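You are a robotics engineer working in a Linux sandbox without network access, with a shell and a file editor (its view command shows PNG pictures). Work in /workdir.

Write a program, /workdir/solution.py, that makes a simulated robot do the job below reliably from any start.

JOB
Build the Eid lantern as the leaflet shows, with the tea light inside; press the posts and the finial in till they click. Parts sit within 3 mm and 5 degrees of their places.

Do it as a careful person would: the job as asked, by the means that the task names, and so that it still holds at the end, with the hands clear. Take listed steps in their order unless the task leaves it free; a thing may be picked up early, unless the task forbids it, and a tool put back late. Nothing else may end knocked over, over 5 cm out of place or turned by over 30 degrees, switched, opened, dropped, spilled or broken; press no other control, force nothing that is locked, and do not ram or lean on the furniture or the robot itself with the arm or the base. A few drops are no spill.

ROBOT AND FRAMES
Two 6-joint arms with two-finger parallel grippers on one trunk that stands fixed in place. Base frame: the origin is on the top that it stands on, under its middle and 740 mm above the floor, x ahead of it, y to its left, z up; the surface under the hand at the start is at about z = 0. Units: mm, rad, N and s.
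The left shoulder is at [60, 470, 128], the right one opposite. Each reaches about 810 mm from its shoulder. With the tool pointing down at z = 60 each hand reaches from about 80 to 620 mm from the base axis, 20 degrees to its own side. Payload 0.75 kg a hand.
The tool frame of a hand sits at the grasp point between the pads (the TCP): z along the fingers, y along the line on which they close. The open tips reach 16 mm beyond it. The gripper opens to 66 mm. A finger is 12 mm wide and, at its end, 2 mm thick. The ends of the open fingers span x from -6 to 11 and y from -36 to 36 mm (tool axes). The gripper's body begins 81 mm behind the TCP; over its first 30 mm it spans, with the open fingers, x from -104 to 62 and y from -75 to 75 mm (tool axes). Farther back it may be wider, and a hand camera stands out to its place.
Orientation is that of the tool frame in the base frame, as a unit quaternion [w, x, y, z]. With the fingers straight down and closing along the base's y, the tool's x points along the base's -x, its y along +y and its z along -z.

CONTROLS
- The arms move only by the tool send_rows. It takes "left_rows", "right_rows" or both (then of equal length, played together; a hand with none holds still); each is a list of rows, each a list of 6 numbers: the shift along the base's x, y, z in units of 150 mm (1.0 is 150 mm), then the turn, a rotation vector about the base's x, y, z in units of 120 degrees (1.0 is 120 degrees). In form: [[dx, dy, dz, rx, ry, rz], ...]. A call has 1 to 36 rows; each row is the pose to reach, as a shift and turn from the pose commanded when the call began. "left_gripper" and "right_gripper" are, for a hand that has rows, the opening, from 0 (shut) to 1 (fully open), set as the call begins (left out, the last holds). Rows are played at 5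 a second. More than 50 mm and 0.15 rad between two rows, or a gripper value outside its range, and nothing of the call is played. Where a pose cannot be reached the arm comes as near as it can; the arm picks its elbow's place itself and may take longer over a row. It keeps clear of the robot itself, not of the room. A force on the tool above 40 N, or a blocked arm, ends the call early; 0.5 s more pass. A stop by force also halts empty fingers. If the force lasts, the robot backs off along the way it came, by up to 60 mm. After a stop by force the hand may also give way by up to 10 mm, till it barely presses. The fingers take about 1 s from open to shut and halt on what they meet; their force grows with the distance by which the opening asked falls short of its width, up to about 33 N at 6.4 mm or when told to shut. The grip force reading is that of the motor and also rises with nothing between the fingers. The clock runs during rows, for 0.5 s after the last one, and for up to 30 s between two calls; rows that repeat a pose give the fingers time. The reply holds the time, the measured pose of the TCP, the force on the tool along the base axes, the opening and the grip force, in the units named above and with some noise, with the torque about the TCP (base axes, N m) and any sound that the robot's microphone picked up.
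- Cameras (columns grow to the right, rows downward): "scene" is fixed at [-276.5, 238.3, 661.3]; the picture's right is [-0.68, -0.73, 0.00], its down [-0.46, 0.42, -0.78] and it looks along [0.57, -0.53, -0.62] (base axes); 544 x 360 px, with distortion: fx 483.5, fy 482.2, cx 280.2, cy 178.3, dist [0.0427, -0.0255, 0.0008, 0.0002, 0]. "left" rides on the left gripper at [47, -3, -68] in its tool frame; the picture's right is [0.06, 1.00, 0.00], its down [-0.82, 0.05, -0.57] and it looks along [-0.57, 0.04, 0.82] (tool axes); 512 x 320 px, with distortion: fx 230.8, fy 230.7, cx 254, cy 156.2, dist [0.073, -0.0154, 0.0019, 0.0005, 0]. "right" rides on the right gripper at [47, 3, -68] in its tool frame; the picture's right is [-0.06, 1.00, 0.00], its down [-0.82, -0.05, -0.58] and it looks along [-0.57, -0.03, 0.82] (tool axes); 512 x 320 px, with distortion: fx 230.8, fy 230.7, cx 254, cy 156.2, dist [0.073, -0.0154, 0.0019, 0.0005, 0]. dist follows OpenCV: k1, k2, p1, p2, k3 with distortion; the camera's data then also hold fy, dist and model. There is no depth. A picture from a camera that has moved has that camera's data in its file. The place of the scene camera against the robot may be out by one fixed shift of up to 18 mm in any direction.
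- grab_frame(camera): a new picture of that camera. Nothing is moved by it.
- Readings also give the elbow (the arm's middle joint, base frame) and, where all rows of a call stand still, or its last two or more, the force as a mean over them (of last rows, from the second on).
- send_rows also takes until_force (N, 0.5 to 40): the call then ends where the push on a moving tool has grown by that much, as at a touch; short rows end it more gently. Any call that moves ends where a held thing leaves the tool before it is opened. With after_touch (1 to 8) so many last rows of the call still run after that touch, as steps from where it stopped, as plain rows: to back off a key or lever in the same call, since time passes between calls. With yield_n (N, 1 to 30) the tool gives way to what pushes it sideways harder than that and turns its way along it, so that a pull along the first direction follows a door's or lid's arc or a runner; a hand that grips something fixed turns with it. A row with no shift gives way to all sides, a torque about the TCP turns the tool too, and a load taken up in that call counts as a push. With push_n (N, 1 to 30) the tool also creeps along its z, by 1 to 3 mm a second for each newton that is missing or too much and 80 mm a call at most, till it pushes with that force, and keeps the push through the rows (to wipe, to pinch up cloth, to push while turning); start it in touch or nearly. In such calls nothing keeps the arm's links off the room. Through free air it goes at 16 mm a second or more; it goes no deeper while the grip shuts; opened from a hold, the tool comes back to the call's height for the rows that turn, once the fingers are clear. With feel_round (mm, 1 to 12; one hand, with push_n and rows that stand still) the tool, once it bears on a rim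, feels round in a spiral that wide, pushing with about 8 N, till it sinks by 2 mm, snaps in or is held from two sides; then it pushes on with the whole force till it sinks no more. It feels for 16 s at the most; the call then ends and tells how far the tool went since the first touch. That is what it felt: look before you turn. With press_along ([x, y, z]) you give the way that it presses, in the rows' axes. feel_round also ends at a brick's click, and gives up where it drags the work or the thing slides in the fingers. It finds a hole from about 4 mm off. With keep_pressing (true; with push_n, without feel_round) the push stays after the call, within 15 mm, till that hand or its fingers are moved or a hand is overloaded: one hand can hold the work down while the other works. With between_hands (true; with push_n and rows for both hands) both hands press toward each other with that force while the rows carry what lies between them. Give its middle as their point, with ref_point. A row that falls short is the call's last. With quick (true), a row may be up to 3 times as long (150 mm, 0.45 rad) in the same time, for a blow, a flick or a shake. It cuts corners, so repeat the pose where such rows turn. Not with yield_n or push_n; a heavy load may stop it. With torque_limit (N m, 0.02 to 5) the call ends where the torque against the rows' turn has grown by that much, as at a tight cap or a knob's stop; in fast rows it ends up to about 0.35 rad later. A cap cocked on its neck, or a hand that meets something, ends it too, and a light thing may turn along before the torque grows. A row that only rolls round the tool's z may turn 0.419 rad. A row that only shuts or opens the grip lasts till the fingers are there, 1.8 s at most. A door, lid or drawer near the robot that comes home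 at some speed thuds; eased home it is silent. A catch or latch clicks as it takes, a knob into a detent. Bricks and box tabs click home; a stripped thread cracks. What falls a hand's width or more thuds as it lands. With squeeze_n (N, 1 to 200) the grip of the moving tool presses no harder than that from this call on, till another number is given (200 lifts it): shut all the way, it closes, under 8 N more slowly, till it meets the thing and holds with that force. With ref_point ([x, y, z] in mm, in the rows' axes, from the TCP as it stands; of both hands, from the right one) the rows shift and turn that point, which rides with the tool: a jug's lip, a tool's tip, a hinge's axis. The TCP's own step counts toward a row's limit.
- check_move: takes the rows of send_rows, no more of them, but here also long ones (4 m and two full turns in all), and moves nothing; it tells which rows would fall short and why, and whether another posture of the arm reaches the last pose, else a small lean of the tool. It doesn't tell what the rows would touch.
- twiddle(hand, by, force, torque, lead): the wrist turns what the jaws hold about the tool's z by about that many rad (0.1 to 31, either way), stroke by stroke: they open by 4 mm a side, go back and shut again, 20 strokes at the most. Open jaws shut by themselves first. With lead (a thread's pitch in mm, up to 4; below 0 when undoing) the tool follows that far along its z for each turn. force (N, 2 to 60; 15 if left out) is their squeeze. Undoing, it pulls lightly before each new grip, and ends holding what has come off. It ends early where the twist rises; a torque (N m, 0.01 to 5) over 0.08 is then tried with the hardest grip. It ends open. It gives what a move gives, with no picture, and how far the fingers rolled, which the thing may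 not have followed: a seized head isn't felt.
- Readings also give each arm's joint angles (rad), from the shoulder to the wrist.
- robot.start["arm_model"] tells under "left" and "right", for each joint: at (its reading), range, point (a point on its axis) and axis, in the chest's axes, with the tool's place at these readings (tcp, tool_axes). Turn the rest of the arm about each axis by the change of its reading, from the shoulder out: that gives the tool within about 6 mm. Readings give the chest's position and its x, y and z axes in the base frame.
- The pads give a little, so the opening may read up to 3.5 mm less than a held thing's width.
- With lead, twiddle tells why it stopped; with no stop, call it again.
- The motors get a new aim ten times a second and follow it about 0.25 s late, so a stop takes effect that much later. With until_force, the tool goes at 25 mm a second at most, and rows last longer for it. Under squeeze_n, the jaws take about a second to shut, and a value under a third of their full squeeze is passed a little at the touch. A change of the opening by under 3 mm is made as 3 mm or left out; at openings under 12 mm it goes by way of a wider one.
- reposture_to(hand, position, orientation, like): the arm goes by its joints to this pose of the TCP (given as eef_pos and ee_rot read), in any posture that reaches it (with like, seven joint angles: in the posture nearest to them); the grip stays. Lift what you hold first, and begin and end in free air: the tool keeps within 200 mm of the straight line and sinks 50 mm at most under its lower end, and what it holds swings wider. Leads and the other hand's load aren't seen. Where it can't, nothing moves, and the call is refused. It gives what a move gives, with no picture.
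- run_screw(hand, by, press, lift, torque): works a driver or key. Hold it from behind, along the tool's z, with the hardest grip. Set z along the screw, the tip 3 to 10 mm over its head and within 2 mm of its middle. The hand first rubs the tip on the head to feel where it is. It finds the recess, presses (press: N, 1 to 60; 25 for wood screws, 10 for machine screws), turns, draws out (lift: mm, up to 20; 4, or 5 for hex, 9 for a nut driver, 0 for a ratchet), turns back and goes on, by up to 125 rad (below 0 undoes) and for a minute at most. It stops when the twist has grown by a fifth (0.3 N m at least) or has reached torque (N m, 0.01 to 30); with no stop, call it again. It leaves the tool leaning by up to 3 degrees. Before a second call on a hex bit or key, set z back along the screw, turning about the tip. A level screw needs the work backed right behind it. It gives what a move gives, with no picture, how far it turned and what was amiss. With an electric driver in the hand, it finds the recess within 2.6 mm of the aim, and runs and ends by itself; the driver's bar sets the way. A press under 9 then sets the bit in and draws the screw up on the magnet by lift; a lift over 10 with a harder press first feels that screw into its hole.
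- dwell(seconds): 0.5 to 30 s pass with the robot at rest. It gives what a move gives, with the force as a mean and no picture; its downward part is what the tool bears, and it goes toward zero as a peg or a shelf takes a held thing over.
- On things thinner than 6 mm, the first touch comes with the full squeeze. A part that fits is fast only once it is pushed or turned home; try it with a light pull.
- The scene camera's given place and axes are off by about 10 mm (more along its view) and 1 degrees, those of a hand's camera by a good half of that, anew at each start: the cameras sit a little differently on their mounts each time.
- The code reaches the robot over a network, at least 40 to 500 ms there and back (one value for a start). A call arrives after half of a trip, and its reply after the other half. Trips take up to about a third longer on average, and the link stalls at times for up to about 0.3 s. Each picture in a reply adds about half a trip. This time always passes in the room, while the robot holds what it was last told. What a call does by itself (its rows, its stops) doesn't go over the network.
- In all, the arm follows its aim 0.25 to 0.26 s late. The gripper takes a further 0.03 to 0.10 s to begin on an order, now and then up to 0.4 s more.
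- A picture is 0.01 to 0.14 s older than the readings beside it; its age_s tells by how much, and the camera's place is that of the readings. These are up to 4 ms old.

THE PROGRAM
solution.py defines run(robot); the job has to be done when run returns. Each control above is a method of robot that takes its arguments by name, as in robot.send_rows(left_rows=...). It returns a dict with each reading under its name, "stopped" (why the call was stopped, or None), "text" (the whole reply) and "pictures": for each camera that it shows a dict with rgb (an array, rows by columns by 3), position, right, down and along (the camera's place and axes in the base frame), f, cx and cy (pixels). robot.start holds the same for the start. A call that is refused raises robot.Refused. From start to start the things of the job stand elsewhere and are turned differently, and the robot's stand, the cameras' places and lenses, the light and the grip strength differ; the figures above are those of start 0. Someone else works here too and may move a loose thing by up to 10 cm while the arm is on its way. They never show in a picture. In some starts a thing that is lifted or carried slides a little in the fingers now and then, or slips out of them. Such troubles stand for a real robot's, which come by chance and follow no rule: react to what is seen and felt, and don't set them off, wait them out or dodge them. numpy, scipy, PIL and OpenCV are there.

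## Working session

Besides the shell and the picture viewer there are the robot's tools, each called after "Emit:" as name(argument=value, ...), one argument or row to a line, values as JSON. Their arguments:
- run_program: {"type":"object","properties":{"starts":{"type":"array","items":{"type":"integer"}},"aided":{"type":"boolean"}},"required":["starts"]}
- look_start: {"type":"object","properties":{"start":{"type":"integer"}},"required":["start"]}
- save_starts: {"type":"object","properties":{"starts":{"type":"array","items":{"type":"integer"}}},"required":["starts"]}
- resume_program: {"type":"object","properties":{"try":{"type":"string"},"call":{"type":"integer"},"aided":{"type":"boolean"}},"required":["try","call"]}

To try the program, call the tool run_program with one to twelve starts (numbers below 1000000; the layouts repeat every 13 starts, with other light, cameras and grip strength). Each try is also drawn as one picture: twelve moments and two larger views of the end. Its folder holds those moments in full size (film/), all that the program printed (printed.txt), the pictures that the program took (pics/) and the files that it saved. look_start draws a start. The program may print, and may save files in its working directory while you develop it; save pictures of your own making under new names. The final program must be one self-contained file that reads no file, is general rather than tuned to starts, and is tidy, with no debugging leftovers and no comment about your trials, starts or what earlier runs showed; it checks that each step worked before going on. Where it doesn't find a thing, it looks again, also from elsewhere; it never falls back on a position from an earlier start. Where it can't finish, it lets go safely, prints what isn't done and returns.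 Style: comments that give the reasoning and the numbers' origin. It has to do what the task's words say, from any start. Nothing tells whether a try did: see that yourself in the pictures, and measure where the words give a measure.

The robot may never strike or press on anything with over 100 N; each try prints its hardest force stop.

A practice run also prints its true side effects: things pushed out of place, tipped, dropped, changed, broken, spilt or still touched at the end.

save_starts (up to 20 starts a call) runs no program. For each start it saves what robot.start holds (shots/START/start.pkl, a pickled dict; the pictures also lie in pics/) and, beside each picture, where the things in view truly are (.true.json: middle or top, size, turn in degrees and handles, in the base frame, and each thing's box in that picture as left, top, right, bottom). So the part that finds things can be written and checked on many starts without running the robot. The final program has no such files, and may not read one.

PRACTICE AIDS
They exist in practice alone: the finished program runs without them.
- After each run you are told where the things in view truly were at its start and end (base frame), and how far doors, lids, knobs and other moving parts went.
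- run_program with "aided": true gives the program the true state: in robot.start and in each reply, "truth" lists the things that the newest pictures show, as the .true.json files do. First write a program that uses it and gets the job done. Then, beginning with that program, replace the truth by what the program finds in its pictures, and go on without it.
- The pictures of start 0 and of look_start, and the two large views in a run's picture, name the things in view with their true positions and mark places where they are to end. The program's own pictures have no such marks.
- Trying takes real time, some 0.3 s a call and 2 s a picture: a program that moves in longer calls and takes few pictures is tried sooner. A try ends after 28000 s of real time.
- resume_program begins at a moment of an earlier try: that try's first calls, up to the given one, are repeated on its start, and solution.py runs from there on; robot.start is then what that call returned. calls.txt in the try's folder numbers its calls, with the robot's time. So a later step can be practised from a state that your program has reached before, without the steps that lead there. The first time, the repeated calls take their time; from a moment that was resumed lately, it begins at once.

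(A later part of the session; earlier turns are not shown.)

```bash
cd /workdir && cat src/a_head.py src/b_vision.py
```

```text
"""Builds the Eid lantern with the right arm, in the leaflet's order: four posts into the base, the tea light,
the purple panels, the green ones, the roof, and the finial with its crescent parallel to the green panels.

The arm's readings are out by millimetres and degrees, and the parts have about a millimetre of play. So the
hand's camera leads: edge models of the parts are fitted to its pictures, and one filter learns from them
where the things are, how the held part sits in the fingers, and what the arm's errors are. The base stays
where it stands, and the left arm only gets out of the way.
"""
import contextlib
import itertools

import cv2
import numpy as np
from scipy.spatial import ConvexHull
from scipy.spatial.transform import Rotation


# ---------------------------------------------------------------- rigid motions (4 x 4, mm and rad)

X, Y, Z = np.eye(3)
DEG = np.pi / 180
QUARTERS = np.arange(4) * 90 * DEG
HALVES = QUARTERS[::2]
ALL_ROUND = np.arange(24) * 15 * DEG


def pose(R=None, p=(0, 0, 0)):
    T = np.eye(4)
    if R is not None:
        T[:3, :3] = R
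    T[:3, 3] = p
    return T


def shift(x=0.0, y=0.0, z=0.0):
    return pose(p=(x, y, z))


def turn(rotvec):
    return pose(cv2.Rodrigues(np.array(rotvec, float))[0])


def flat(x, y, yaw, z=0.0):
    """An upright pose."""
    return shift(x, y, z) @ turn(Z * yaw)


def nudge(v):
    """The pose for six numbers: a shift and a rotation vector."""
    return pose(turn(v[3:6])[:3, :3], v[:3])


def six(T):
    return np.r_[T[:3, 3], Rotation.from_matrix(T[:3, :3]).as_rotvec()]


def inv(T):
    return pose(T[:3, :3].T, -T[:3, :3].T @ T[:3, 3])


def apply(T, points):
    return np.asarray(points, float) @ T[:3, :3].T + T[:3, 3]


def unit(v):
    return v / np.maximum(np.linalg.norm(v, axis=-1, keepdims=True), 1e-12)


def wrap(angle, period=2 * np.pi):
    return (angle + period / 2) % period - period / 2


def yaw_of(T):
    return np.arctan2(T[1, 0] - T[0, 1], T[0, 0] + T[1, 1])


def tilt_of(T):
    return np.arccos(np.clip(T[2, 2], -1, 1))


def gap(A, B):
    """The shift and the rotation vector, in the outer frame's axes, that take pose A to pose B."""
    return np.r_[B[:3, 3] - A[:3, 3], Rotation.from_matrix(B[:3, :3] @ A[:3, :3].T).as_rotvec()]


def moved(T, v):
    """The reverse of gap()."""
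    return pose(turn(v[3:])[:3, :3] @ T[:3, :3], T[:3, 3] + v[:3])


# ---------------------------------------------------------------- pictures and colours

# Colours as (log R/G, log B/G) in a picture balanced on the table top, with how far they stray
# between light and shade. Hue survives shading far better than brightness does.
TABLE_HUE = np.array([0.10, -0.215])
COLOURS = {
    "gold": ((0.25, -0.85), (0.13, 0.27)),
    "green": ((-0.52, -0.20), (0.20, 0.16)),
    "purple": ((0.42, 0.70), (0.20, 0.28)),
    "felt": ((-0.07, 0.13), (0.07, 0.11)),
    "wood": ((0.25, -0.33), (0.10, 0.15)),
    "white": ((0.01, -0.04), (0.045, 0.075)),
    "card": ((0.06, -0.13), (0.10, 0.14)),
    "black": ((0.01, -0.02), (0.15, 0.2)),
    "any": ((0.0, 0.0), (1e3, 1e3)),
}
COLOUR_NAMES = list(COLOURS)
ANY, BLACK, CARD = (COLOUR_NAMES.index(n) for n in ("any", "black", "card"))
HUE_MEAN = np.array([COLOURS[n][0] for n in COLOUR_NAMES])
HUE_SPREAD = np.array([COLOURS[n][1] for n in COLOUR_NAMES])


def hue(rgb):
    """Log colour ratios; the offset of 4 grey levels keeps the grain of dark pixels from ruling."""
    logs = np.log(rgb + 4.0)
    return np.stack([logs[..., 0] - logs[..., 1], logs[..., 2] - logs[..., 1]], -1)


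def likeness(rgb, colour):
    """0 to 1: how well pixels fit a colour (an index, or an array of them that broadcasts)."""
    like = np.exp(-0.5 * (((hue(rgb) - HUE_MEAN[colour]) / HUE_SPREAD[colour]) ** 2).sum(-1))
    dark, light = np.clip((95 - rgb.max(-1)) / 35, 0, 1), np.clip((rgb.max(-1) - 40) / 30, 0, 1)
    return like * np.where(colour == BLACK, dark, np.where(colour == CARD, light, 1))


def table_gains(pictures):
    """Channel gains that give the table top, the commonest bright warm hue, its standard colour."""
    pixels = np.vstack([cv2.blur(rgb, (5, 5))[:110:3, ::3].reshape(-1, 3) for rgb in pictures]).astype(float)
    hues = hue(pixels)
    near = (pixels[:, 1] > 80) & (np.abs(hues - TABLE_HUE) < (0.17, 0.15)).all(1)
    if near.sum() < 200:
        return np.ones(3)
    centre = np.median(hues[near], 0)
    for _ in range(6):
        inner = near & (np.abs(hues - centre) < 0.06).all(1)
        if inner.sum() > 50:
            centre = hues[inner].mean(0)
    red, blue = np.exp(TABLE_HUE - centre)
    return np.array([red, 1, blue]) * np.clip(150 / np.median(pixels[near, 1]), 0.7, 1.4)


class Picture:
    """One picture with its lens. `read` is the camera's pose as the robot gives it."""

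    def __init__(self, data, gains=1.0):
        self.rgb = (data["rgb"] * gains).astype(np.float32)
        self.size = np.array(self.rgb.shape[1::-1])
        self.focal = np.array([data["f"], data.get("fy", data["f"])])
        self.centre = np.array([data["cx"], data["cy"]])
        self.dist = np.array(data.get("dist", np.zeros(5)), float)
        axes = np.array([data["right"], data["down"], data["along"]]).T
        self.read = pose(Rotation.from_matrix(axes).as_matrix(), data["position"])
        self._maps = {}

    def project(self, points):
        """Camera-frame points to pixels. Far outside the view the lens polynomial is held still."""
        xy = points[..., :2] / np.maximum(points[..., 2:], 1.0)
        x, y = xy[..., 0], xy[..., 1]
        r2 = np.minimum(x * x + y * y, 2.5)
        k1, k2, p1, p2, k3 = self.dist
        radial = 1 + r2 * (k1 + r2 * (k2 + r2 * k3))
        xs, ys = np.clip(x, -2, 2), np.clip(y, -2, 2)
        bent = np.stack([x * radial + 2 * p1 * xs * ys + p2 * (r2 + 2 * xs * xs),
                         y * radial + p1 * (r2 + 2 * ys * ys) + 2 * p2 * xs * ys], -1)
        return bent * self.focal + self.centre

    def rays(self, pixels):
        """Pixels to camera-frame directions with z = 1."""
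        K = np.array([[self.focal[0], 0, self.centre[0]], [0, self.focal[1], self.centre[1]], [0, 0, 1]])
        xy = cv2.undistortPoints(np.array(pixels, float).reshape(-1, 1, 2), K, self.dist)[:, 0]
        return np.c_[xy, np.ones(len(xy))]

    def inside(self, pixels, margin=0):
        return ((pixels >= margin) & (pixels <= self.size - 1 - margin)).all(-1)

    def sample(self, pixels, image=None):
        image = self.rgb if image is None else image
        grid = pixels.reshape(pixels.shape[0], -1, 2).astype(np.float32)
        out = cv2.remap(image, grid, None, cv2.INTER_LINEAR, borderMode=cv2.BORDER_REPLICATE)
        return out.reshape(pixels.shape[:-1] + image.shape[2:])

    def map(self, colour):
        """The likeness of every pixel to a named colour."""
        if colour not in self._maps:
            smooth = cv2.GaussianBlur(self.rgb, (0, 0), 0.8)
            # Grey has the hue of white, but is darker than the table (150) even where white is shaded.
            bright = np.clip((smooth[..., 1] - 80) / 50, 0, 1) if colour == "white" else 1
            self._maps[colour] = (bright * likeness(smooth, COLOUR_NAMES.index(colour))).astype(np.float32)
        return self._maps[colour]


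# ---------------------------------------------------------------- shapes: edges to look for, solids that hide

class Shape:
    """A rigid thing. Each edge has two sides, each a face's (normal, way across the face, colour).

    `rest` is how it lies on a level top, and it looks the same when turned there by `repeats`. By colours
    alone that can be mistaken for any of `mixups`. Its edges are looked at every `step` px, and it counts
    as seen where `least_share` of them are."""

    def __init__(self, least_share=0.5, step=3.0):
        self.least_share, self.step = least_share, step
        self.edges, self.solids, self.corners, self.patches = [], [], np.zeros((0, 3)), []
        self.rest, self.repeats, self.mixups = np.eye(4), 2 * np.pi, []
        self._table = self._cloud = None

    def solid(self, points):
        """A convex block that hides what lies behind it."""
        points = np.array(points, float)
        self.solids.append((np.unique(ConvexHull(points).equations.round(4), axis=0), points))
        self.corners = np.vstack([self.corners, points])
        return self

    def mesh(self, faces, creases=False):
        """Edges from (corners, colour) faces, anticlockwise from outside. An edge between two faces of one
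        colour counts only as an outline, unless it is sharp and `creases` says that shading shows it."""
        sides = {}
        for corners, colour in faces:
            corners = np.array(corners, float)
            normal = unit(np.cross(corners - corners[0], np.roll(corners, -1, 0) - corners[0]).sum(0))
            for a, b in zip(corners, np.roll(corners, -1, 0)):
                key = tuple(sorted([tuple(a.round(3)), tuple(b.round(3))]))
                way = unit(np.cross(normal, b - a))
                sides.setdefault(key, []).append((normal, way * ((corners - a) @ way).max(), colour))
        for (a, b), both in sides.items():
            if len(both) == 2 and a != b:
                shaded = creases and both[0][0] @ both[1][0] < 0.85
                self.edges.append((a, b, both[0], both[1], shaded or both[0][2] != both[1][2]))
        return self

    def stack(self, rings, colours, hides=True, creases=False):
        """A body through rings of corners, from the bottom up. `colours` names the bottom, each band
        and the top; a bottom or top named None is left open, so that its rim is not looked for."""
        rings = [np.array(r, float) for r in rings]
        faces = [(rings[0][::-1], colours[0]), (rings[-1], colours[-1])]
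        for low, high, colour in zip(rings, rings[1:], colours[1:]):
            n = len(low)
            faces += [([low[i], low[(i + 1) % n], high[(i + 1) % n], high[i]], colour) for i in range(n)]
            if hides and abs(high - low)[:, 2].max() > 0:
                self.solid(np.vstack([low, high]))
        return self.mesh([f for f in faces if f[1]], creases)

    def line(self, a, b, normal, way, colour, other="any"):
        """A border on a flat face: `colour` lies on the side that `way` points to."""
        normal, way = np.array(normal, float), 10 * unit(np.array(way, float))
        self.edges.append((a, b, (normal, way, colour), (normal, -way, other), True))
        return self

    def patch(self, colour, points, weight=1.0):
        """Level points that show this colour from above as it rests; with a weight below 0, that do not."""
        self.patches.append((colour, np.array(points, float), weight))
        return self

    def lying(self, repeats, rest=None, mixups=()):
        self.repeats, self.rest, self.mixups = repeats, self.rest if rest is None else rest, list(mixups)
        return self

    def table(self):
        if self._table is None:
            t = {"a": [e[0] for e in self.edges], "b": [e[1] for e in self.edges],
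                 "normal": [(e[2][0], e[3][0]) for e in self.edges],
                 "way": [(e[2][1], e[3][1]) for e in self.edges],
                 "colour": [[COLOUR_NAMES.index(side[2]) for side in e[2:4]] for e in self.edges],
                 "crease": [e[4] for e in self.edges]}
            self._table = {k: np.array(v) for k, v in t.items()}
        return self._table

    def cloud(self):
        """Points some 7 mm apart on all edges and level tops, which stand for the shape as an obstacle."""
        if self._cloud is None:
            points = [border(e[:2], 7) for e in self.edges]
            for planes, corners in self.solids:
                (x0, y0, _), (x1, y1, z) = corners.min(0), corners.max(0)
                top = np.array([(x, y, z) for x in np.arange(x0, x1, 7) for y in np.arange(y0, y1, 7)])
                points.append(top[(top @ planes[:, :3].T + planes[:, 3]).max(1) < 0.1])
            points = np.vstack(points)
            self._cloud = points[np.unique(np.round(points / 4), axis=0, return_index=True)[1]]
        return self._cloud

    def distance(self, points):
        """How near points (own frame) come to the solids; too little near corners, never too much."""
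        return min((points @ planes[:, :3].T + planes[:, 3]).max(1).min(initial=99) for planes, _ in self.solids)

    def hides(self, eye, points, margin):
        """Which points (own frame) lie behind this shape, grown by `margin` mm, as seen from `eye`."""
        hidden = np.zeros(len(points), bool)
        ray = points - eye
        for planes, _ in self.solids:
            height = planes[:, :3] @ eye + planes[:, 3] - margin
            rate = ray @ planes[:, :3].T
            t = -height / np.where(np.abs(rate) < 1e-9, 1e-9, rate)
            enter = np.where(rate < 0, t, 0).max(1)
            hidden |= enter < np.where(rate >= 0, t, 1).min(1).clip(max=1)
        return hidden


def square(half, z, half_y=None, at=(0, 0)):
    half_y = half if half_y is None else half_y
    return [(at[0] + sx * half, at[1] + sy * half_y, z) for sx, sy in ((-1, -1), (1, -1), (1, 1), (-1, 1))]


def circle(radius, z, n=24):
    angles = np.arange(n) * 2 * np.pi / n
    radius *= 1 + (1 - np.cos(np.pi / n)) / 2  # corners outside by as much as the flats are inside
    return np.c_[radius * np.cos(angles), radius * np.sin(angles), np.full(n, float(z))]


def border(corners, step=9.0):
    """Points along the sides of a polygon."""
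    corners = np.array(corners, float)
    return np.vstack([np.linspace(a, b, int(np.linalg.norm(b - a) / step) + 1, endpoint=False)
                      for a, b in zip(corners, np.roll(corners, -1, 0))])


class Marks:
    """Points on the edges of one shape that show in one picture."""

    def __init__(self, picture, shape, T, others):
        t = shape.table()
        eye = inv(T)[:3, 3]
        sight = unit(eye - (t["a"] + t["b"]) / 2)
        facing = np.einsum("ejk,ek->ej", t["normal"], sight)
        shows = facing > 0
        both = shows.all(1)
        edge = np.flatnonzero(shows.any(1) & (~both | t["crease"]))
        ends = picture.project(apply(T, np.stack([t["a"][edge], t["b"][edge]])))
        count = np.clip(np.linalg.norm(ends[1] - ends[0], axis=1) / shape.step + 0.5, 1, 70).astype(int)
        # Only a card's corners tell where it is within its own plane, so each of them counts six times.
        corner = (t["colour"][edge] == CARD).all(1)
        along = [[0.5] * 6 if c else (np.arange(n) + 0.5) / n for n, c in zip(count, corner)]
        edge, along = np.repeat(edge, [len(a) for a in along]), np.concatenate(along or [[]])[:, None]
        side = np.where(both, 0, shows[:, 1])[edge]
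        points = t["a"][edge] * (1 - along) + t["b"][edge] * along
        seen = apply(T, points)
        pixel = picture.project(seen)
        tangent = unit(picture.project(apply(T, points + 0.1 * unit(t["b"] - t["a"])[edge])) - pixel)
        normal = tangent[:, ::-1] * (1, -1)
        widths = [((picture.project(apply(T, points + 0.01 * t["way"][edge, k])) - pixel) * normal).sum(1) * 100
                  for k in (side, 1 - side)]
        normal *= np.where(widths[0] > 0, -1, 1)[:, None]
        keep = (seen[:, 2] > 15) & picture.inside(pixel, 3) & ~shape.hides(eye, points, -0.25)
        # An edge is left out within 3 px of a nearer thing, whose own outline would be taken for it.
        for other, U in others:
            if keep.any():
                to_other = inv(U)
                depth = max(np.linalg.norm(apply(U, other.corners), axis=1).min(), 40)
                nearer = seen[keep] - 4 * unit(seen[keep])
                keep[keep] = ~other.hides(to_other[:3, 3], apply(to_other, nearer), 3 * depth / picture.focal[0])
        inner, outer = t["colour"][edge, side], np.where(both[edge], t["colour"][edge, 1], ANY)
        # A side's colour is taken 2 px from the edge, but in the middle of a card's narrow rim (in half
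        # pixels). The face of a card that is seen edge-on has no colour of its own to go by.
        depth = [np.where(c == CARD, np.abs(w).round().clip(2, 4), 4) for c, w in zip((inner, outer), widths)]
        if (t["colour"] == CARD).any():
            inner, outer = (np.where((c != CARD) & (np.abs(w) < 9), ANY, c) for c, w in zip((inner, outer), widths))
            keep &= (inner != ANY) | (outer != ANY)
        self.picture, self.points, self.pixel = picture, points[keep], pixel[keep]
        self.normal, self.inner, self.outer = normal[keep], inner[keep], outer[keep]
        self.depth = [d[keep, None].astype(int) for d in depth]

    def search(self, reach):
        """Along each mark's normal, rate every half pixel as a step from its inner to its outer colour."""
        self.steps = np.arange(-reach - 2, reach + 2.01, 0.5)
        if not len(self.points):
            self.rating = self.peak = np.zeros((0, len(self.steps) - 8))
            self.steps = self.steps[4:-4]
            return self
        line = self.pixel[:, None] + self.steps[None, :, None] * self.normal[:, None]
        aside = (self.normal[:, ::-1] * (1, -1))[:, None]
        profile = sum(self.picture.sample(line + k * aside) for k in (-1, 0, 1)) / 3
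        slope = np.linalg.norm(profile[:, 3:] + profile[:, 2:-1] - profile[:, 1:-2] - profile[:, :-3], axis=2)
        slope = (slope[:, 1:] + slope[:, :-1]) / 4
        before, here, after = slope[:, 1:-3], slope[:, 2:-2], slope[:, 3:-1]
        rows, at = np.arange(len(profile))[:, None], np.arange(4, profile.shape[1] - 4)
        near, far = profile[rows, at - self.depth[0]], profile[rows, at + self.depth[1]]
        inner, outer = self.inner[:, None], self.outer[:, None]
        # One of the rims that meet in a card's corner may lie in deep shade.
        sides = np.array([likeness(near, inner), likeness(far, outer)])
        fits = np.where((inner == CARD) & (outer == CARD), sides.max(0), np.sqrt(sides.prod(0)))
        ends = np.where(inner == ANY, likeness(near, outer), likeness(far, inner))
        ends = np.where(inner == outer, 1, 1 - np.where(inner == CARD, 0.6, 0.8) * ends)
        self.steps = self.steps[4:-4]
        # 8 grey levels per pixel is well above the grain and below the faintest real edge.
        self.rating = here ** 2 / (here ** 2 + 8.0 ** 2) * fits * ends * self.picture.inside(line[:, 4:-4], 2)
        self.rating *= (here >= before) & (here > after)
        self.peak = self.steps + 0.25 * (after - before) / np.maximum(2 * here - before - after, 1e-6)
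        return self

    def offsets(self, T):
        return ((self.picture.project(apply(T, self.points)) - self.pixel) * self.normal).sum(1)

    def choose(self, T, width):
        """For each mark the best rated step near where pose T puts it: how far off it is, and its weight."""
        if not len(self.points):
            return np.zeros(0), np.zeros(0)
        miss = self.peak - self.offsets(T)[:, None]
        weight = self.rating / (1 + (miss / width) ** 2) ** 2
        best = np.arange(len(miss)), weight.argmax(1)
        return miss[best], weight[best]


class Fit:
    """Moves parameters till the edges of shapes lie on the edges in pictures.

    `scene(x)` lists (picture, shape, pose in the camera's frame, whether to fit it); things in one
    picture hide each other. `cov` says how far the parameters may lie from 0. Each item's edges are
    sought as far off as that allows, `reach` px at the most, and then ever nearer. After the fit,
    `count[i]` is the number of item i's marks, `found[i]` the share of them with a matching edge, and
    `quality[i]` a finer measure, from 0 to 1, of how strong those edges are and how well they are met.
    """

    PIXEL_SIGMA = 0.6  # generous, since the errors of neighbouring marks are not independent

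    def __init__(self, scene, cov, start=None, reach=20.0):
        self.x = np.zeros(len(cov)) if start is None else np.array(start, float)
        self.items, stiff = scene(self.x), np.linalg.inv(cov)
        deltas = np.minimum(np.diag(cov) ** 0.5 * 0.01, 1e-3)
        for last_round in range(9, -1, -1):
            self.marks = {i: Marks(pic, shape, T, [(o[1], o[2]) for j, o in enumerate(self.items)
                                                   if j != i and o[0] is pic and o[1].solids])
                          for i, (pic, shape, T, wanted) in enumerate(self.items) if wanted}
            slopes = self._slopes(scene, deltas)
            doubts = {i: np.sqrt(((s @ cov) * s).sum(1).max(initial=0)) for i, s in slopes.items()}
            reaches = {i: np.ceil(np.clip(3 * doubt, 2, reach)) for i, doubt in doubts.items()}
            for i, m in self.marks.items():
                m.search(reaches[i])
            slopes = np.vstack(list(slopes.values()))
            sigma = np.concatenate([np.full(len(m.points), max(self.PIXEL_SIGMA, 0.15 * reaches[i]))
                                    for i, m in self.marks.items()])
            for narrowing in (0.8, 0.6, 0.45, 0.35):
                chosen = [m.choose(self.items[i][2], max(narrowing * reaches[i], 0.8)) for i, m in self.marks.items()]
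                miss, weight = (np.concatenate(c) for c in zip(*chosen))
                weighted = slopes.T * weight / sigma ** 2
                self.cov = np.linalg.inv(weighted @ slopes + stiff)
                self.x = self.x + self.cov @ (weighted @ miss - stiff @ self.x)
                self.items = scene(self.x)
            if max(reaches.values()) <= 2 or not last_round:
                break
            reach = max(np.floor(0.55 * max(reaches.values())), 2)
        self.surprise = np.sqrt(self.x @ stiff @ self.x)
        self.count = {i: len(m.points) for i, m in self.marks.items()}
        self.found = {i: (m.choose(self.items[i][2], 1.5)[1] > 0.15).sum() / max(self.count[i], 1)
                      for i, m in self.marks.items()}
        self.quality = {i: m.choose(self.items[i][2], 0.7)[1].sum() / max(self.count[i], 1)
                        for i, m in self.marks.items()}

    def _slopes(self, scene, deltas):
        """For each item, how far its marks move across their edges for a unit of each parameter."""
        now = {i: m.offsets(self.items[i][2]) for i, m in self.marks.items()}
        slopes = {i: np.zeros((len(offsets), len(deltas))) for i, offsets in now.items()}
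        for k, delta in enumerate(np.diag(deltas)):
            items = scene(self.x + delta)
            for i, m in self.marks.items():
                if np.abs(items[i][2] - self.items[i][2]).max() > 1e-11:
                    slopes[i][:, k] = (m.offsets(items[i][2]) - now[i]) / deltas[k]
        return slopes
```

```bash
cd /workdir && cat src/c_shapes.py src/d_arm.py
```

```text
# ---------------------------------------------------------------- the things (mm, measured in close-up pictures)

def finger_shape(side):
    """One finger in the tool frame, with its tip's inner face on y = 0: a wedge and its wide root."""
    def points(*p):
        return np.array(p, float) * (1, side, 1)
    near, far, outer = points((9.1, -0.2, 12.9), (-0.8, -0.2, 12.9), (9.1, 1.6, 12.9))
    outer_back, far_back = points((18.6, 22.6, -35), (-18.3, 4.7, -35))
    shape = Shape().line(outer, outer_back, (1, 0, -0.3), -side * Y, "black")
    shape.line(far, far_back, (0, -side, -0.3), X, "black").line(near, far, (0, -side, -0.3), -Z, "black")
    shape.solid(points((9, 0, 12.8), (-0.7, 0, 12.8), (9, 1.5, 12.8), (-0.7, 1.5, 12.8),
                       (19.5, 5.3, -40), (19.5, 24.6, -40), (-30, 8.3, -68), (-30, 34, -68)))
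    return shape.solid(points(*[(x, y, z) for x, z in ((19.5, -40), (25, -44), (27, -54), (22, -66), (0, -66))
                                for y in (6, 27)]))


FINGERS = [(side, finger_shape(side)) for side in (1, -1)]
FINGERTIP = np.array([4.2, 0, 12.9])
# The gripper's body as the task gives it, a wider part behind it up to the wrist, and the camera.
HAND = (Shape().solid(square(83, -81, 75, (-21, 0)) + square(83, -111, 75, (-21, 0)))
        .solid(square(90, -111, 80, (-20, 0)) + square(60, -230, 60))
        .solid(square(25, -52, 25, (50, 0)) + square(25, -111, 25, (50, 0))))


def fingers_in(picture, camera_in_tool, opening, wanted=False):
    return [(picture, shape, inv(camera_in_tool) @ shift(y=side * opening / 2), wanted) for side, shape in FINGERS]


def find_mount(pictures, nominal):
    """The camera's true place on the hand, from the outline of the fully open fingers."""
    def scene(x):
        return [item for p in pictures for item in fingers_in(p, nominal @ nudge(x), 66.0, True)]
    cov = np.diag(np.square([4, 4, 9] + [0.5 * DEG] * 3))
    fits = [Fit(scene, cov, [0, 0, ahead, 0, 0, 0], 30) for ahead in (0, -14, 14)]
    best = max(fits, key=lambda f: min(f.found.values()))
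    return nominal @ nudge(best.x), min(best.found.values())


BASE_TOP, BOARD_TOP = 18.0, 8.0
SOCKETS = [shift(42 * sx, 42 * sy, BASE_TOP) for sx, sy in ((1, 1), (1, -1), (-1, 1), (-1, -1))]
POST_LENGTH, PEG_LENGTH = 100.0, 12.0
POST_TOP = BASE_TOP + POST_LENGTH
PANEL_WIDTH, PANEL_HEIGHT, PANEL_THICKNESS = 75.0, 97.0, 2.0
TEA_LIGHT_HEIGHT, RING_HEIGHT = 16.0, 4.0
COLLAR_TOP, EAVE_DEPTH, FINIAL_PEG = 62.0, 7.0, 9.8
RACK_DEPTH = 13.0
RACK_POSTS = [shift(x, y, 21) for y in (-40, -95) for x in (28, -28)]
RACK_PANELS = [shift(0, y, 8) for y in (12, 46, 80, 114)]


def base_shape():
    shape = Shape().stack([square(57, 0), square(57, BASE_TOP)], [None, "green", "green"])
    for socket in SOCKETS:
        mouth = apply(socket, square(7.1, 0))
        for a, b in zip(mouth, np.roll(mouth, -1, 0)):
            shape.line(a, b, Z, np.cross(unit(b - a), Z), "green")
    top = BASE_TOP + RING_HEIGHT
    ring = [circle(23.1, BASE_TOP), circle(23.1, top), circle(19.8, top), circle(19.8, BASE_TOP)]
    shape.stack(ring, [None, "gold", "gold", "gold", None], hides=False)
    shape.patch("green", np.vstack([border(square(52, BASE_TOP)), circle(31, BASE_TOP)]))
    shape.patch("green", border(square(66, BASE_TOP / 2)), -1)
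    return shape.patch("gold", circle(21.5, top), 0.7).patch("gold", circle(8, top), -0.5).lying(90 * DEG)


def post_shape():
    """16 mm square with a groove 3 wide and 4 deep in each face; the origin is at its shoulder."""
    face = np.array([(7.9, -7.9, 0), (7.9, -1.5, 0), (4, -1.5, 0), (4, 1.5, 0), (7.9, 1.5, 0)])
    outline = np.vstack([apply(turn(Z * k * np.pi / 2), face) for k in range(4)])
    shape = Shape().stack([outline, outline + POST_LENGTH * Z], ["gold"] * 3, hides=False)
    for half, at in [(4, (0, 0))] + [(3.2, (4.7 * sx, 4.7 * sy)) for sx in (1, -1) for sy in (1, -1)]:
        shape.solid(square(half, 0, at=at) + square(half, POST_LENGTH, at=at))
    return shape.solid(square(6.5, -PEG_LENGTH) + square(6.5, 0))


def rack_shape():
    """A felt board with two wooden blocks, one for the posts and one for the panels."""
    shape = Shape().stack([square(62.5, z, 135) for z in (0, 7.7)], [None, "wood", "felt"])
    blocks = [(44.8, (0, -67.5)), (63.9, (0, 63))]
    for half, at in blocks:
        shape.stack([square(45.9, z, half, at) for z in (7.7, 21)], ["wood"] * 3)
    shape.patch("felt", np.vstack([border(square(55, 7.7, 129)), border(square(40, 7.7, 8, (0, -122)))]))
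    shape.patch("felt", border(square(71, 4, 143)), -1)
    shape.patch("felt", np.vstack([border(square(36, 21, half - 9, at)) for half, at in blocks]), -1)
    return shape.patch("gold", np.vstack([apply(at, square(4, 50)) for at in RACK_POSTS]), 0.3)


def board_shape():
    """The felt board on which the small parts came, with a wooden holder."""
    shape = Shape(0.4).stack([square(75, z, 115) for z in (0, BOARD_TOP)], [None, "wood", "felt"])
    shape.stack([square(17.5, z, at=(40, -85)) for z in (BOARD_TOP, 20)], ["wood"] * 3)
    shape.patch("felt", border(square(69, BOARD_TOP, 109))).patch("felt", border(square(83, 4, 123)), -1)
    return shape.patch("felt", border(square(10, 20, at=(40, -85))), -0.3)


def panel_shape(colour):
    """Printed on both faces (x across, z up from its foot), with white cut edges."""
    low, high = (square(PANEL_WIDTH / 2, z, PANEL_THICKNESS / 2) for z in (0, PANEL_HEIGHT))
    walls = [([low[i], low[(i + 1) % 4], high[(i + 1) % 4], high[i]], ("card" if i % 2 else colour))
             for i in range(4)]
    return Shape(0.3, 7.0).mesh(walls + [(low[::-1], "card"), (high, "card")], True).solid(low + high)


def tea_light_shape():
    top = TEA_LIGHT_HEIGHT
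    shape = Shape().stack([circle(19, 0), circle(19, top)], ["white"] * 3, creases=True)
    flame = [circle(r, z, 12) for r, z in ((2.5, top), (4.4, 22), (4.2, 27), (0.7, 35.7))]
    shape.stack(flame, [None, "gold", "gold", "gold", None])
    shape.patch("white", np.vstack([circle(11, top), circle(15, top)])).patch("white", circle(29, top / 2), -1)
    return shape.patch("gold", circle(1.5, 25, 4), 0.3).lying(0)


def roof_shape():
    """A green pyramid with a gold collar round the finial's hole. Its gold eave fits over the posts
    like a lid, with 1.5 mm of play."""
    shape = Shape().stack([square(57, 0), square(57, 11), square(53.1, 11), square(15.5, 42.5)],
                          [None, "gold", "gold", "green", None], creases=True)
    collar = [circle(14.1, 42.5), circle(14.1, COLLAR_TOP), circle(4.2, COLLAR_TOP), circle(4.2, 52)]
    shape.stack(collar, ["green", "gold", "gold", "any", None], hides=False, creases=True)
    shape.solid(np.vstack(collar[:2]))
    shape.patch("gold", circle(9, COLLAR_TOP)).patch("gold", border(square(55, 11)), 0.5)
    return shape.patch("green", border(square(46, 17))).patch("green", border(square(64, 11)), -1).lying(90 * DEG)


def finial_shape():
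    """A round-tipped peg under a barrel, and on it a crescent in the x-z plane; the origin is at its shoulder."""
    profile = ((1.5, -9.8), (3.2, -8.4), (4, -6), (4, 0), (9, 0), (9, 13.5), (3, 16.5))
    shape = Shape(0.45).stack([circle(r, z, 20) for r, z in profile], ["gold"] * 7 + [None])
    outer = [(11.7 * np.sin(a), 28 - 11.7 * np.cos(a)) for a in np.linspace(-126, 126, 17) * DEG]
    inner = [(9 * np.sin(a), 32.8 - 9 * np.cos(a)) for a in np.linspace(-103, 103, 17) * DEG]
    # Each ring is one cut across the crescent, from horn to horn.
    cuts = [[(xo, -1.5, zo), (xo, 1.5, zo), (xi, 1.5, zi), (xi, -1.5, zi)] for (xo, zo), (xi, zi) in zip(outer, inner)]
    shape.stack(cuts, ["gold"] * 18)
    # It lies with its crescent level, toward +x and 2 degrees down.
    shape.patch("gold", [(x, y, 13) for x in (2, 7, 12) for y in (-5, 0, 5)] + [(19, y, 10) for y in (-4, 0, 4)])
    shape.patch("gold", [(x, y, 10) for x in (-5, 24, 29) for y in ((0,) if x < 0 else (-9.5, 9.5))], 0.3)
    shape.patch("gold", border(square(32, 8, 18, (12, 0))), -1.5)
    level = pose(np.array([Y, Z, X]).T, (0, 0, 9.4))
    # After a fall the crescent may also stand on its rim, 6 degrees up.
    rest, on_rim = level @ turn(X * 2 * DEG), level @ turn(X * -6 * DEG) @ turn(Z * 90 * DEG)
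    about_face = flat(22, 0, np.pi)
    return shape.lying(2 * np.pi, rest, [about_face @ rest, on_rim, about_face @ on_rim])


BASE, POST, RACK, TEA_LIGHT = base_shape(), post_shape(), rack_shape(), tea_light_shape()
BOARD, ROOF, FINIAL = board_shape(), roof_shape(), finial_shape()
PANELS = {colour: panel_shape(colour) for colour in ("purple", "green")}


# ---------------------------------------------------------------- the arm

class Trouble(Exception):
    """A step did not work; the text says what was seen or felt."""


class Lost(Exception):
    """A part has left the fingers, or is not seen where it was put."""


    """A thing is not found from any view, so there is no use in trying on."""


def about_z(angle):
    c, s = np.cos(angle), np.sin(angle)
    return np.array([[c, -s, 0], [s, c, 0], [0, 0, 1]])


def about_y(angle):
    c, s = np.cos(angle), np.sin(angle)
    return np.array([[c, 0, s], [0, 1, 0], [-s, 0, c]])


def aimed(heading, lean=0.0, roll=0.0):
    """Fingers down, the camera looking toward `heading`; `lean` swings the tips that way, `roll` sideways."""
    return pose(about_z(heading)) @ turn(X * roll) @ pose(about_y(np.pi - lean))


def eased(rows):
    """Shares of a way for about that many full-speed rows, starting and ending gently."""
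    n = int(np.ceil(rows))
    weights = np.ones(max(n, 1)) if n < 3 else np.r_[0.3, 0.7, np.ones(n - 2), 0.7, 0.3]
    return np.cumsum(weights) / weights.sum()


class Arm:
    """One arm: waist, shoulder, elbow, forearm roll, wrist pitch and wrist roll, all 0 when it points up.

    Poses handed in and out are true ones: the readings corrected by `errors`, which the pictures teach.
    """

    # A joint comes to rest off its aim by droop and by friction against the way it came, each with a
    # part that grows with the joint's load. These are first guesses (rad); every free move refines them.
    LAG = np.array([[0, -6, 0, 0], [3, 3, 13, -13], [0, 0, 9, -7], [-1, -2, 0, 0], [2, -3, 0, 0], [0, -4, 0, 0]]) * 1e-3
    LAG_SPREAD = np.array([3, 3, 5, 4]) * 1e-3
    LAG_SCATTER = 2.5e-3
    # N m per rad, from pressing on the table.
    STIFFNESS = np.array([43, 265, 227, 78, 37, 10.4])
    # Joint zero errors (6), sag of joints 2 to 5 under their load (4), the hand's seat (6).
    ERROR_SPREAD = np.r_[0.2 * DEG, [1.5 * DEG] * 2, [3 * DEG] * 3, [0.6 * DEG] * 4, 1.5, 1.5, 2.5, [0.3 * DEG] * 3]

    def __init__(self, robot, side):
        self.robot, self.side = robot, side
        model = robot.start["arm_model"][side]
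        _, shoulder, _, elbow, _, wrist, _ = np.array(model["point"])
        self.shoulder = shoulder + robot.start["chest position"]
        self.upper, self.fore = np.linalg.norm(elbow - shoulder), np.linalg.norm(wrist - elbow)
        self.hand = np.linalg.norm(model["tcp"] - wrist)
        outward = unit((wrist - shoulder) * (1, 1, 0))
        self.crook = np.arctan2((elbow - shoulder) @ outward, (elbow - shoulder)[2]) - model["at"][1]
        # Kept 0.08 rad off the stops, and off the straight elbow, where the arm loses its way out.
        self.limits = np.delete(model["range"], 2, 0) + (0.08, -0.08)
        self.limits[2, 0] = 0.5
        self.errors = np.zeros(len(self.ERROR_SPREAD))
        self.lag, self.lag_cov = self.LAG.copy(), np.tile(np.diag(self.LAG_SPREAD ** 2), (6, 1, 1))
        self.way = np.zeros(6)
        self._take(robot.start)
        self.aim = self.q.copy()
        self.gains, self.mount, self._mounts = 1.0, None, []
        self.clicks, self.stopped, self.holding, self.adrift = 0, None, 0, True

    # ---- kinematics

    def frames(self, q):
        """The read pose of the tool, the joints' axes and a point on each."""
        waist = about_z(q[0])
        elbow = self.shoulder + waist @ about_y(q[1] + self.crook)[:, 2] * self.upper
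        forearm = waist @ about_y(q[1] + q[2])
        wrist = elbow + forearm[:, 2] * self.fore
        rolled = forearm @ about_z(q[3])
        R = rolled @ about_y(q[4]) @ about_z(q[5])
        axes = np.array([Z, waist[:, 1], waist[:, 1], forearm[:, 2], rolled[:, 1], R[:, 2]])
        points = np.array([self.shoulder, self.shoulder, elbow, wrist, wrist, wrist])
        return pose(R, wrist + R[:, 2] * self.hand), axes, points

    def load(self, q):
        """The weight's torque on each joint, as the lever of the hand's middle over 300 mm."""
        T, axes, points = self.frames(q)
        arms = T[:3, 3] - 100 * T[:3, 2] - points
        return (axes[:, 1] * arms[:, 0] - axes[:, 0] * arms[:, 1]) / 300 * (0, 1, 1, 1, 1, 0)

    def inverse(self, T):
        """The joints for a read pose, with the wrist bent the way that it is; None if out of reach."""
        x, y, z = T[:3, 3] - T[:3, 2] * self.hand - self.shoulder
        span, a, b = np.linalg.norm((x, y, z)), self.upper, self.fore
        if not abs(a - b) < span < a + b:
            return None
        waist, slant = np.arctan2(y, x), np.arctan2(np.hypot(x, y), z)
        shoulder = slant - np.arccos((a * a + span * span - b * b) / (2 * a * span)) - self.crook
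        forearm = slant + np.arccos((b * b + span * span - a * a) / (2 * b * span))
        W = (about_z(waist) @ about_y(forearm)).T @ T[:3, :3]
        s = np.copysign(1, self.posture[5])
        return np.array([waist, shoulder, forearm - shoulder, np.arctan2(s * W[1, 2], s * W[0, 2]),
                         s * tilt_of(W), np.arctan2(s * W[2, 1], -s * W[2, 0])])

    def tool(self, q=None, errors=None):
        """The true pose of the tool."""
        q, errors = self.q if q is None else q, self.errors if errors is None else errors
        return self.frames(q + errors[:6] + np.r_[0, errors[6:10], 0] * self.load(q))[0] @ nudge(errors[10:])

    def joints_for(self, T, near=None):
        """The readings at which the tool is truly at T; None if the arm can't get there."""
        q = self.q if near is None else near
        for _ in range(4):
            q = self.inverse(T @ inv(self.tool(q)) @ self.frames(q)[0])
            if q is None:
                return None
        # With the wrist nearly straight, its two rolling joints would have to swing wildly.
        return q if ((q > self.limits[:, 0]) & (q < self.limits[:, 1])).all() and abs(q[4]) > 0.3 else None

    # ---- moving

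    def _take(self, reply):
        w, x, y, z = reply[self.side + "_ee_rot"]
        self.read = pose(Rotation.from_quat([x, y, z, w]).as_matrix(), reply[self.side + "_eef_pos"])
        self.posture = [float(angle) for angle in reply[self.side + "_joint angles"]]
        self.q = self.inverse(self.read)
        self.opening = reply[self.side + "_opening"]
        self.force = np.array(reply.get(self.side + "_mean force", reply[self.side + "_ft_force"]))

    def wake(self):
        """Rows count from the commanded pose, which is unknown at the start and after a stop. One small
        absolute move, in free air, makes it known. Where that is refused, the lag learns the offset."""
        T = shift(z=10) @ self.read
        if self.adrift and self.inverse(T) is not None:
            x, y, z, w = Rotation.from_matrix(T[:3, :3]).as_quat()
            with contextlib.suppress(self.robot.Refused):
                self._take(self.robot.reposture_to(hand=self.side, position=T[:3, 3].tolist(),
                                                   orientation=[w, x, y, z], like=self.posture))
                self.aim, self.way = self.inverse(T), np.zeros(6)
        self.adrift = False

    def send(self, aims, opening=None, **options):
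        """Play joint aims as rows. Returns False if the robot ended the call early."""
        if opening is not None:
            options[self.side + "_gripper"] = float(np.clip(opening / 66, 0, 1))
            self.holding = 0
        aims = self._filled(aims)
        for first in range(0, len(aims), 36):
            begin, chunk = self.frames(self.aim)[0], aims[first:first + 36]
            rows = [(gap(begin, self.frames(aim)[0]) / np.repeat([150, 120 * DEG], 3)).tolist() for aim in chunk]
            try:
                reply = self.robot.send_rows(**{self.side + "_rows": rows}, **options)
            except self.robot.Refused as refusal:
                raise Trouble(f"a move was refused ({refusal})")
            self._take(reply)
            heard = reply["text"].partition("heard")[2]
            self.clicks += heard.count("snap") + heard.count("click") - heard.count("pop")
            self.stopped = reply["stopped"] or ("out of reach" if "out of reach" in reply["text"] else None)
            self.aim = np.array(chunk[-1])
            if self.stopped:
                self.aim, self.way, self.adrift = self.q.copy(), np.zeros(6), True
            if self.opening < self.holding / 3:
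                self.holding = 0
                raise Lost("the part has left the fingers")
            if self.stopped:
                return False
        return True

    def _filled(self, aims):
        """Put rows in between where two aims are farther apart than a row may be (50 mm, 0.15 rad)."""
        rows, last = [], self.aim
        for aim in aims:
            step = gap(self.frames(last)[0], self.frames(aim)[0])
            shares = np.linalg.norm(step[:3]) / 46, np.linalg.norm(step[3:]) / 0.14, abs(aim - last).max() / 0.2
            n = int(max(shares)) + 1
            rows += [last + (aim - last) * k / n for k in range(1, n + 1)]
            last = aim
        return rows

    def _terms(self, q, way):
        load = self.load(q)
        return np.c_[np.ones(6), way, load, way * abs(load)]

    def lag_at(self, q, way):
        return (self.lag * self._terms(q, way)).sum(1)

    def follow(self, path, opening=None, free=True):
        """Lead the joints through `path`, each aim ahead by what that joint needs in its direction."""
        aims, last, way, run = [], self.q, self.way.copy(), np.zeros(6)
        for q in path:
            # A joint is turned round only for 1.5 mrad or more; less is lost in the scatter.
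            going = (np.abs(q - last) > 1.5e-3) | ((q - last) * way > 0)
            now = np.where(going, np.sign(q - last), way)
            run = np.where(now == way, run, 0) + going * np.abs(q - last)
            way, last = now, np.where(going, q, last)
            aims.append(last - self.lag_at(last, way))
        self.way = way
        if not self.send(aims + aims[-1:], opening):
            return False
        terms = self._terms(self.q, way)
        surprise = self.q - self.aim - self.lag_at(self.q, way)
        for j in np.flatnonzero((run > 0.015) & (np.abs(surprise) < 0.02) & (free and not self.adrift)):
            gain = self.lag_cov[j] @ terms[j] / (terms[j] @ self.lag_cov[j] @ terms[j] + self.LAG_SCATTER ** 2)
            self.lag[j] += gain * surprise[j]
            self.lag_cov[j] += 0.002 * np.diag(self.LAG_SPREAD ** 2) - np.outer(gain, terms[j] @ self.lag_cov[j])
        return True

    def arc_to(self, goal, speed=45.0, start=None):
        """The joints along a way to the joints `goal`, all turning at once, at up to `speed` mm a row."""
        start = self.q if start is None else start
        probe = [self.frames(start + (goal - start) * s)[0] for s in np.linspace(0, 1, 9)]
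        steps = np.array([gap(a, b) for a, b in zip(probe, probe[1:])])
        shifts, turns = np.linalg.norm(steps[:, :3], axis=1), np.linalg.norm(steps[:, 3:], axis=1)
        return [start + (goal - start) * s for s in eased(8 * max(shifts.max() / speed, turns.max() / 0.135))]

    def line_to(self, T, speed=20.0, start=None):
        """The joints along a straight way to T; None if the arm can't keep to it."""
        path = [self.q if start is None else start]
        here = self.tool(path[0])
        step = gap(here, T)
        for s in eased(max(np.linalg.norm(step[:3]) / speed, np.linalg.norm(step[3:]) / 0.1)):
            path.append(self.joints_for(moved(here, step * s), path[-1]))
            if path[-1] is None:
                return None
        return path[1:]

    def straight(self, T, speed=20.0, opening=None, free=True):
        path = self.line_to(T, speed)
        if path is None:
            raise Trouble(f"the hand cannot reach {T[:3, 3].round()}")
        return self.follow(path, opening, free)

    def inch(self, down, aside=(0, 0), rows=1):
        """A small step down, and as far aside as shoulder and elbow can go without turning round.

        Turns of the commanded pose arrive in lumps of about 10 mrad and a joint that turns round is
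        uncertain by a millimetre, while a plain shift with loaded joints is followed to 0.4 mm."""
        command = self.frames(self.aim)[0]
        outward = about_z(self.q[0])[:, 0]
        across = np.cross(Z, outward)
        aside = np.r_[aside, 0]

        def change(step):
            return self.inverse(shift(*step) @ command) - self.aim
        sinking, reaching = change(-Z * down)[1:3], change(outward * (aside @ outward))[1:3]
        share = min([1.0] + [-0.9 * s / r for s, r in zip(sinking, reaching) if s * r < 0])
        step = -Z * down + outward * (aside @ outward) * share
        sideways = aside @ across
        if abs(sideways) > 0.25:
            way = self.way.copy()
            way[0] = np.sign(sideways)
            slack = abs(self.q - self.aim - self.lag_at(self.q, way))[0] if way[0] != self.way[0] else 0
            radius = (command[:3, 3] - self.shoulder) @ outward
            step, self.way = step + across * (sideways + 0.8 * way[0] * slack * radius), way
        return self.send([self.aim + change(step * k / rows) for k in range(1, rows + 1)] + [self.aim + change(step)])

    def funnel(self, point, goal, step=3.0, give=2.5):
        """Sink till `point` (tool frame) is at `goal`, steering on the way; returns whether it got there.

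        Free steps come out a quarter short at worst, and their force varies by 3 N. So it counts as held up
        once the force has grown by 7 N, or by 2 N with the steps short by `give` mm more."""
        missing, behind, least = goal - apply(self.tool(), point), 0, self.force[2]
        for _ in range(int(-missing[2] / (0.75 * step)) + 5):
            down = min(step, -missing[2])
            if down < 0.6:
                return True
            if not self.inch(down, 0.9 * missing[:2], 1 + int(down / 5)):
                break
            before, missing = missing[2], goal - apply(self.tool(), point)
            behind, least = max(behind + 0.75 * down - (missing[2] - before), 0), min(least, self.force[2])
            if self.force[2] - least > (2 if behind > give else 7):
                break
        return False

    def push(self, point, newtons):
        """Press straight down through `point` (tool frame). A shift of the command would also push
        sideways, so each joint is aimed past its reading by just the torque that the force needs."""
        _, axes, points = self.frames(self.q)
        torque = np.cross(axes, apply(self.read, point) - points) @ (-Z * newtons) / 1000
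        self.way = np.where(np.abs(torque) > 0.05 * newtons, np.sign(torque), 0)
        aim = self.q - self.lag_at(self.q, self.way) + torque / self.STIFFNESS
        return self.send([(self.aim + aim) / 2, aim, aim, aim])

    def relax(self, ramp=2):
        """Take the force off without moving: each aim goes to the middle of its joint's slack."""
        self.way = np.zeros(6)
        aim = self.q - self.lag_at(self.q, self.way)
        return self.send(list(np.linspace(self.aim, aim, ramp + 1)[1:]) + [aim])

    def grip(self, opening):
        """The fingers take a second from open to shut, and may begin half a second late."""
        self.send([self.aim] * (3 + int(5 * abs(opening - self.opening) / 66)), opening)
        self.holding = 0 if opening else self.opening

    # ---- seeing

    def look(self):
        """A picture from this hand, with the joints at which it was taken."""
        picture = Picture(self.robot.grab_frame(camera=self.side)["pictures"][self.side], self.gains)
        # The camera's pose is given with more digits than the tool's, so it tells the joints better.
        self._mounts.append(six(inv(self.read) @ picture.read))
        self.nominal_mount = nudge(np.mean(self._mounts, 0))
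        self.q = picture.q = self.inverse(picture.read @ inv(self.nominal_mount))
        picture.opening = self.opening
        return picture

    def camera(self, picture, errors=None):
        return self.tool(picture.q, errors) @ self.mount
```

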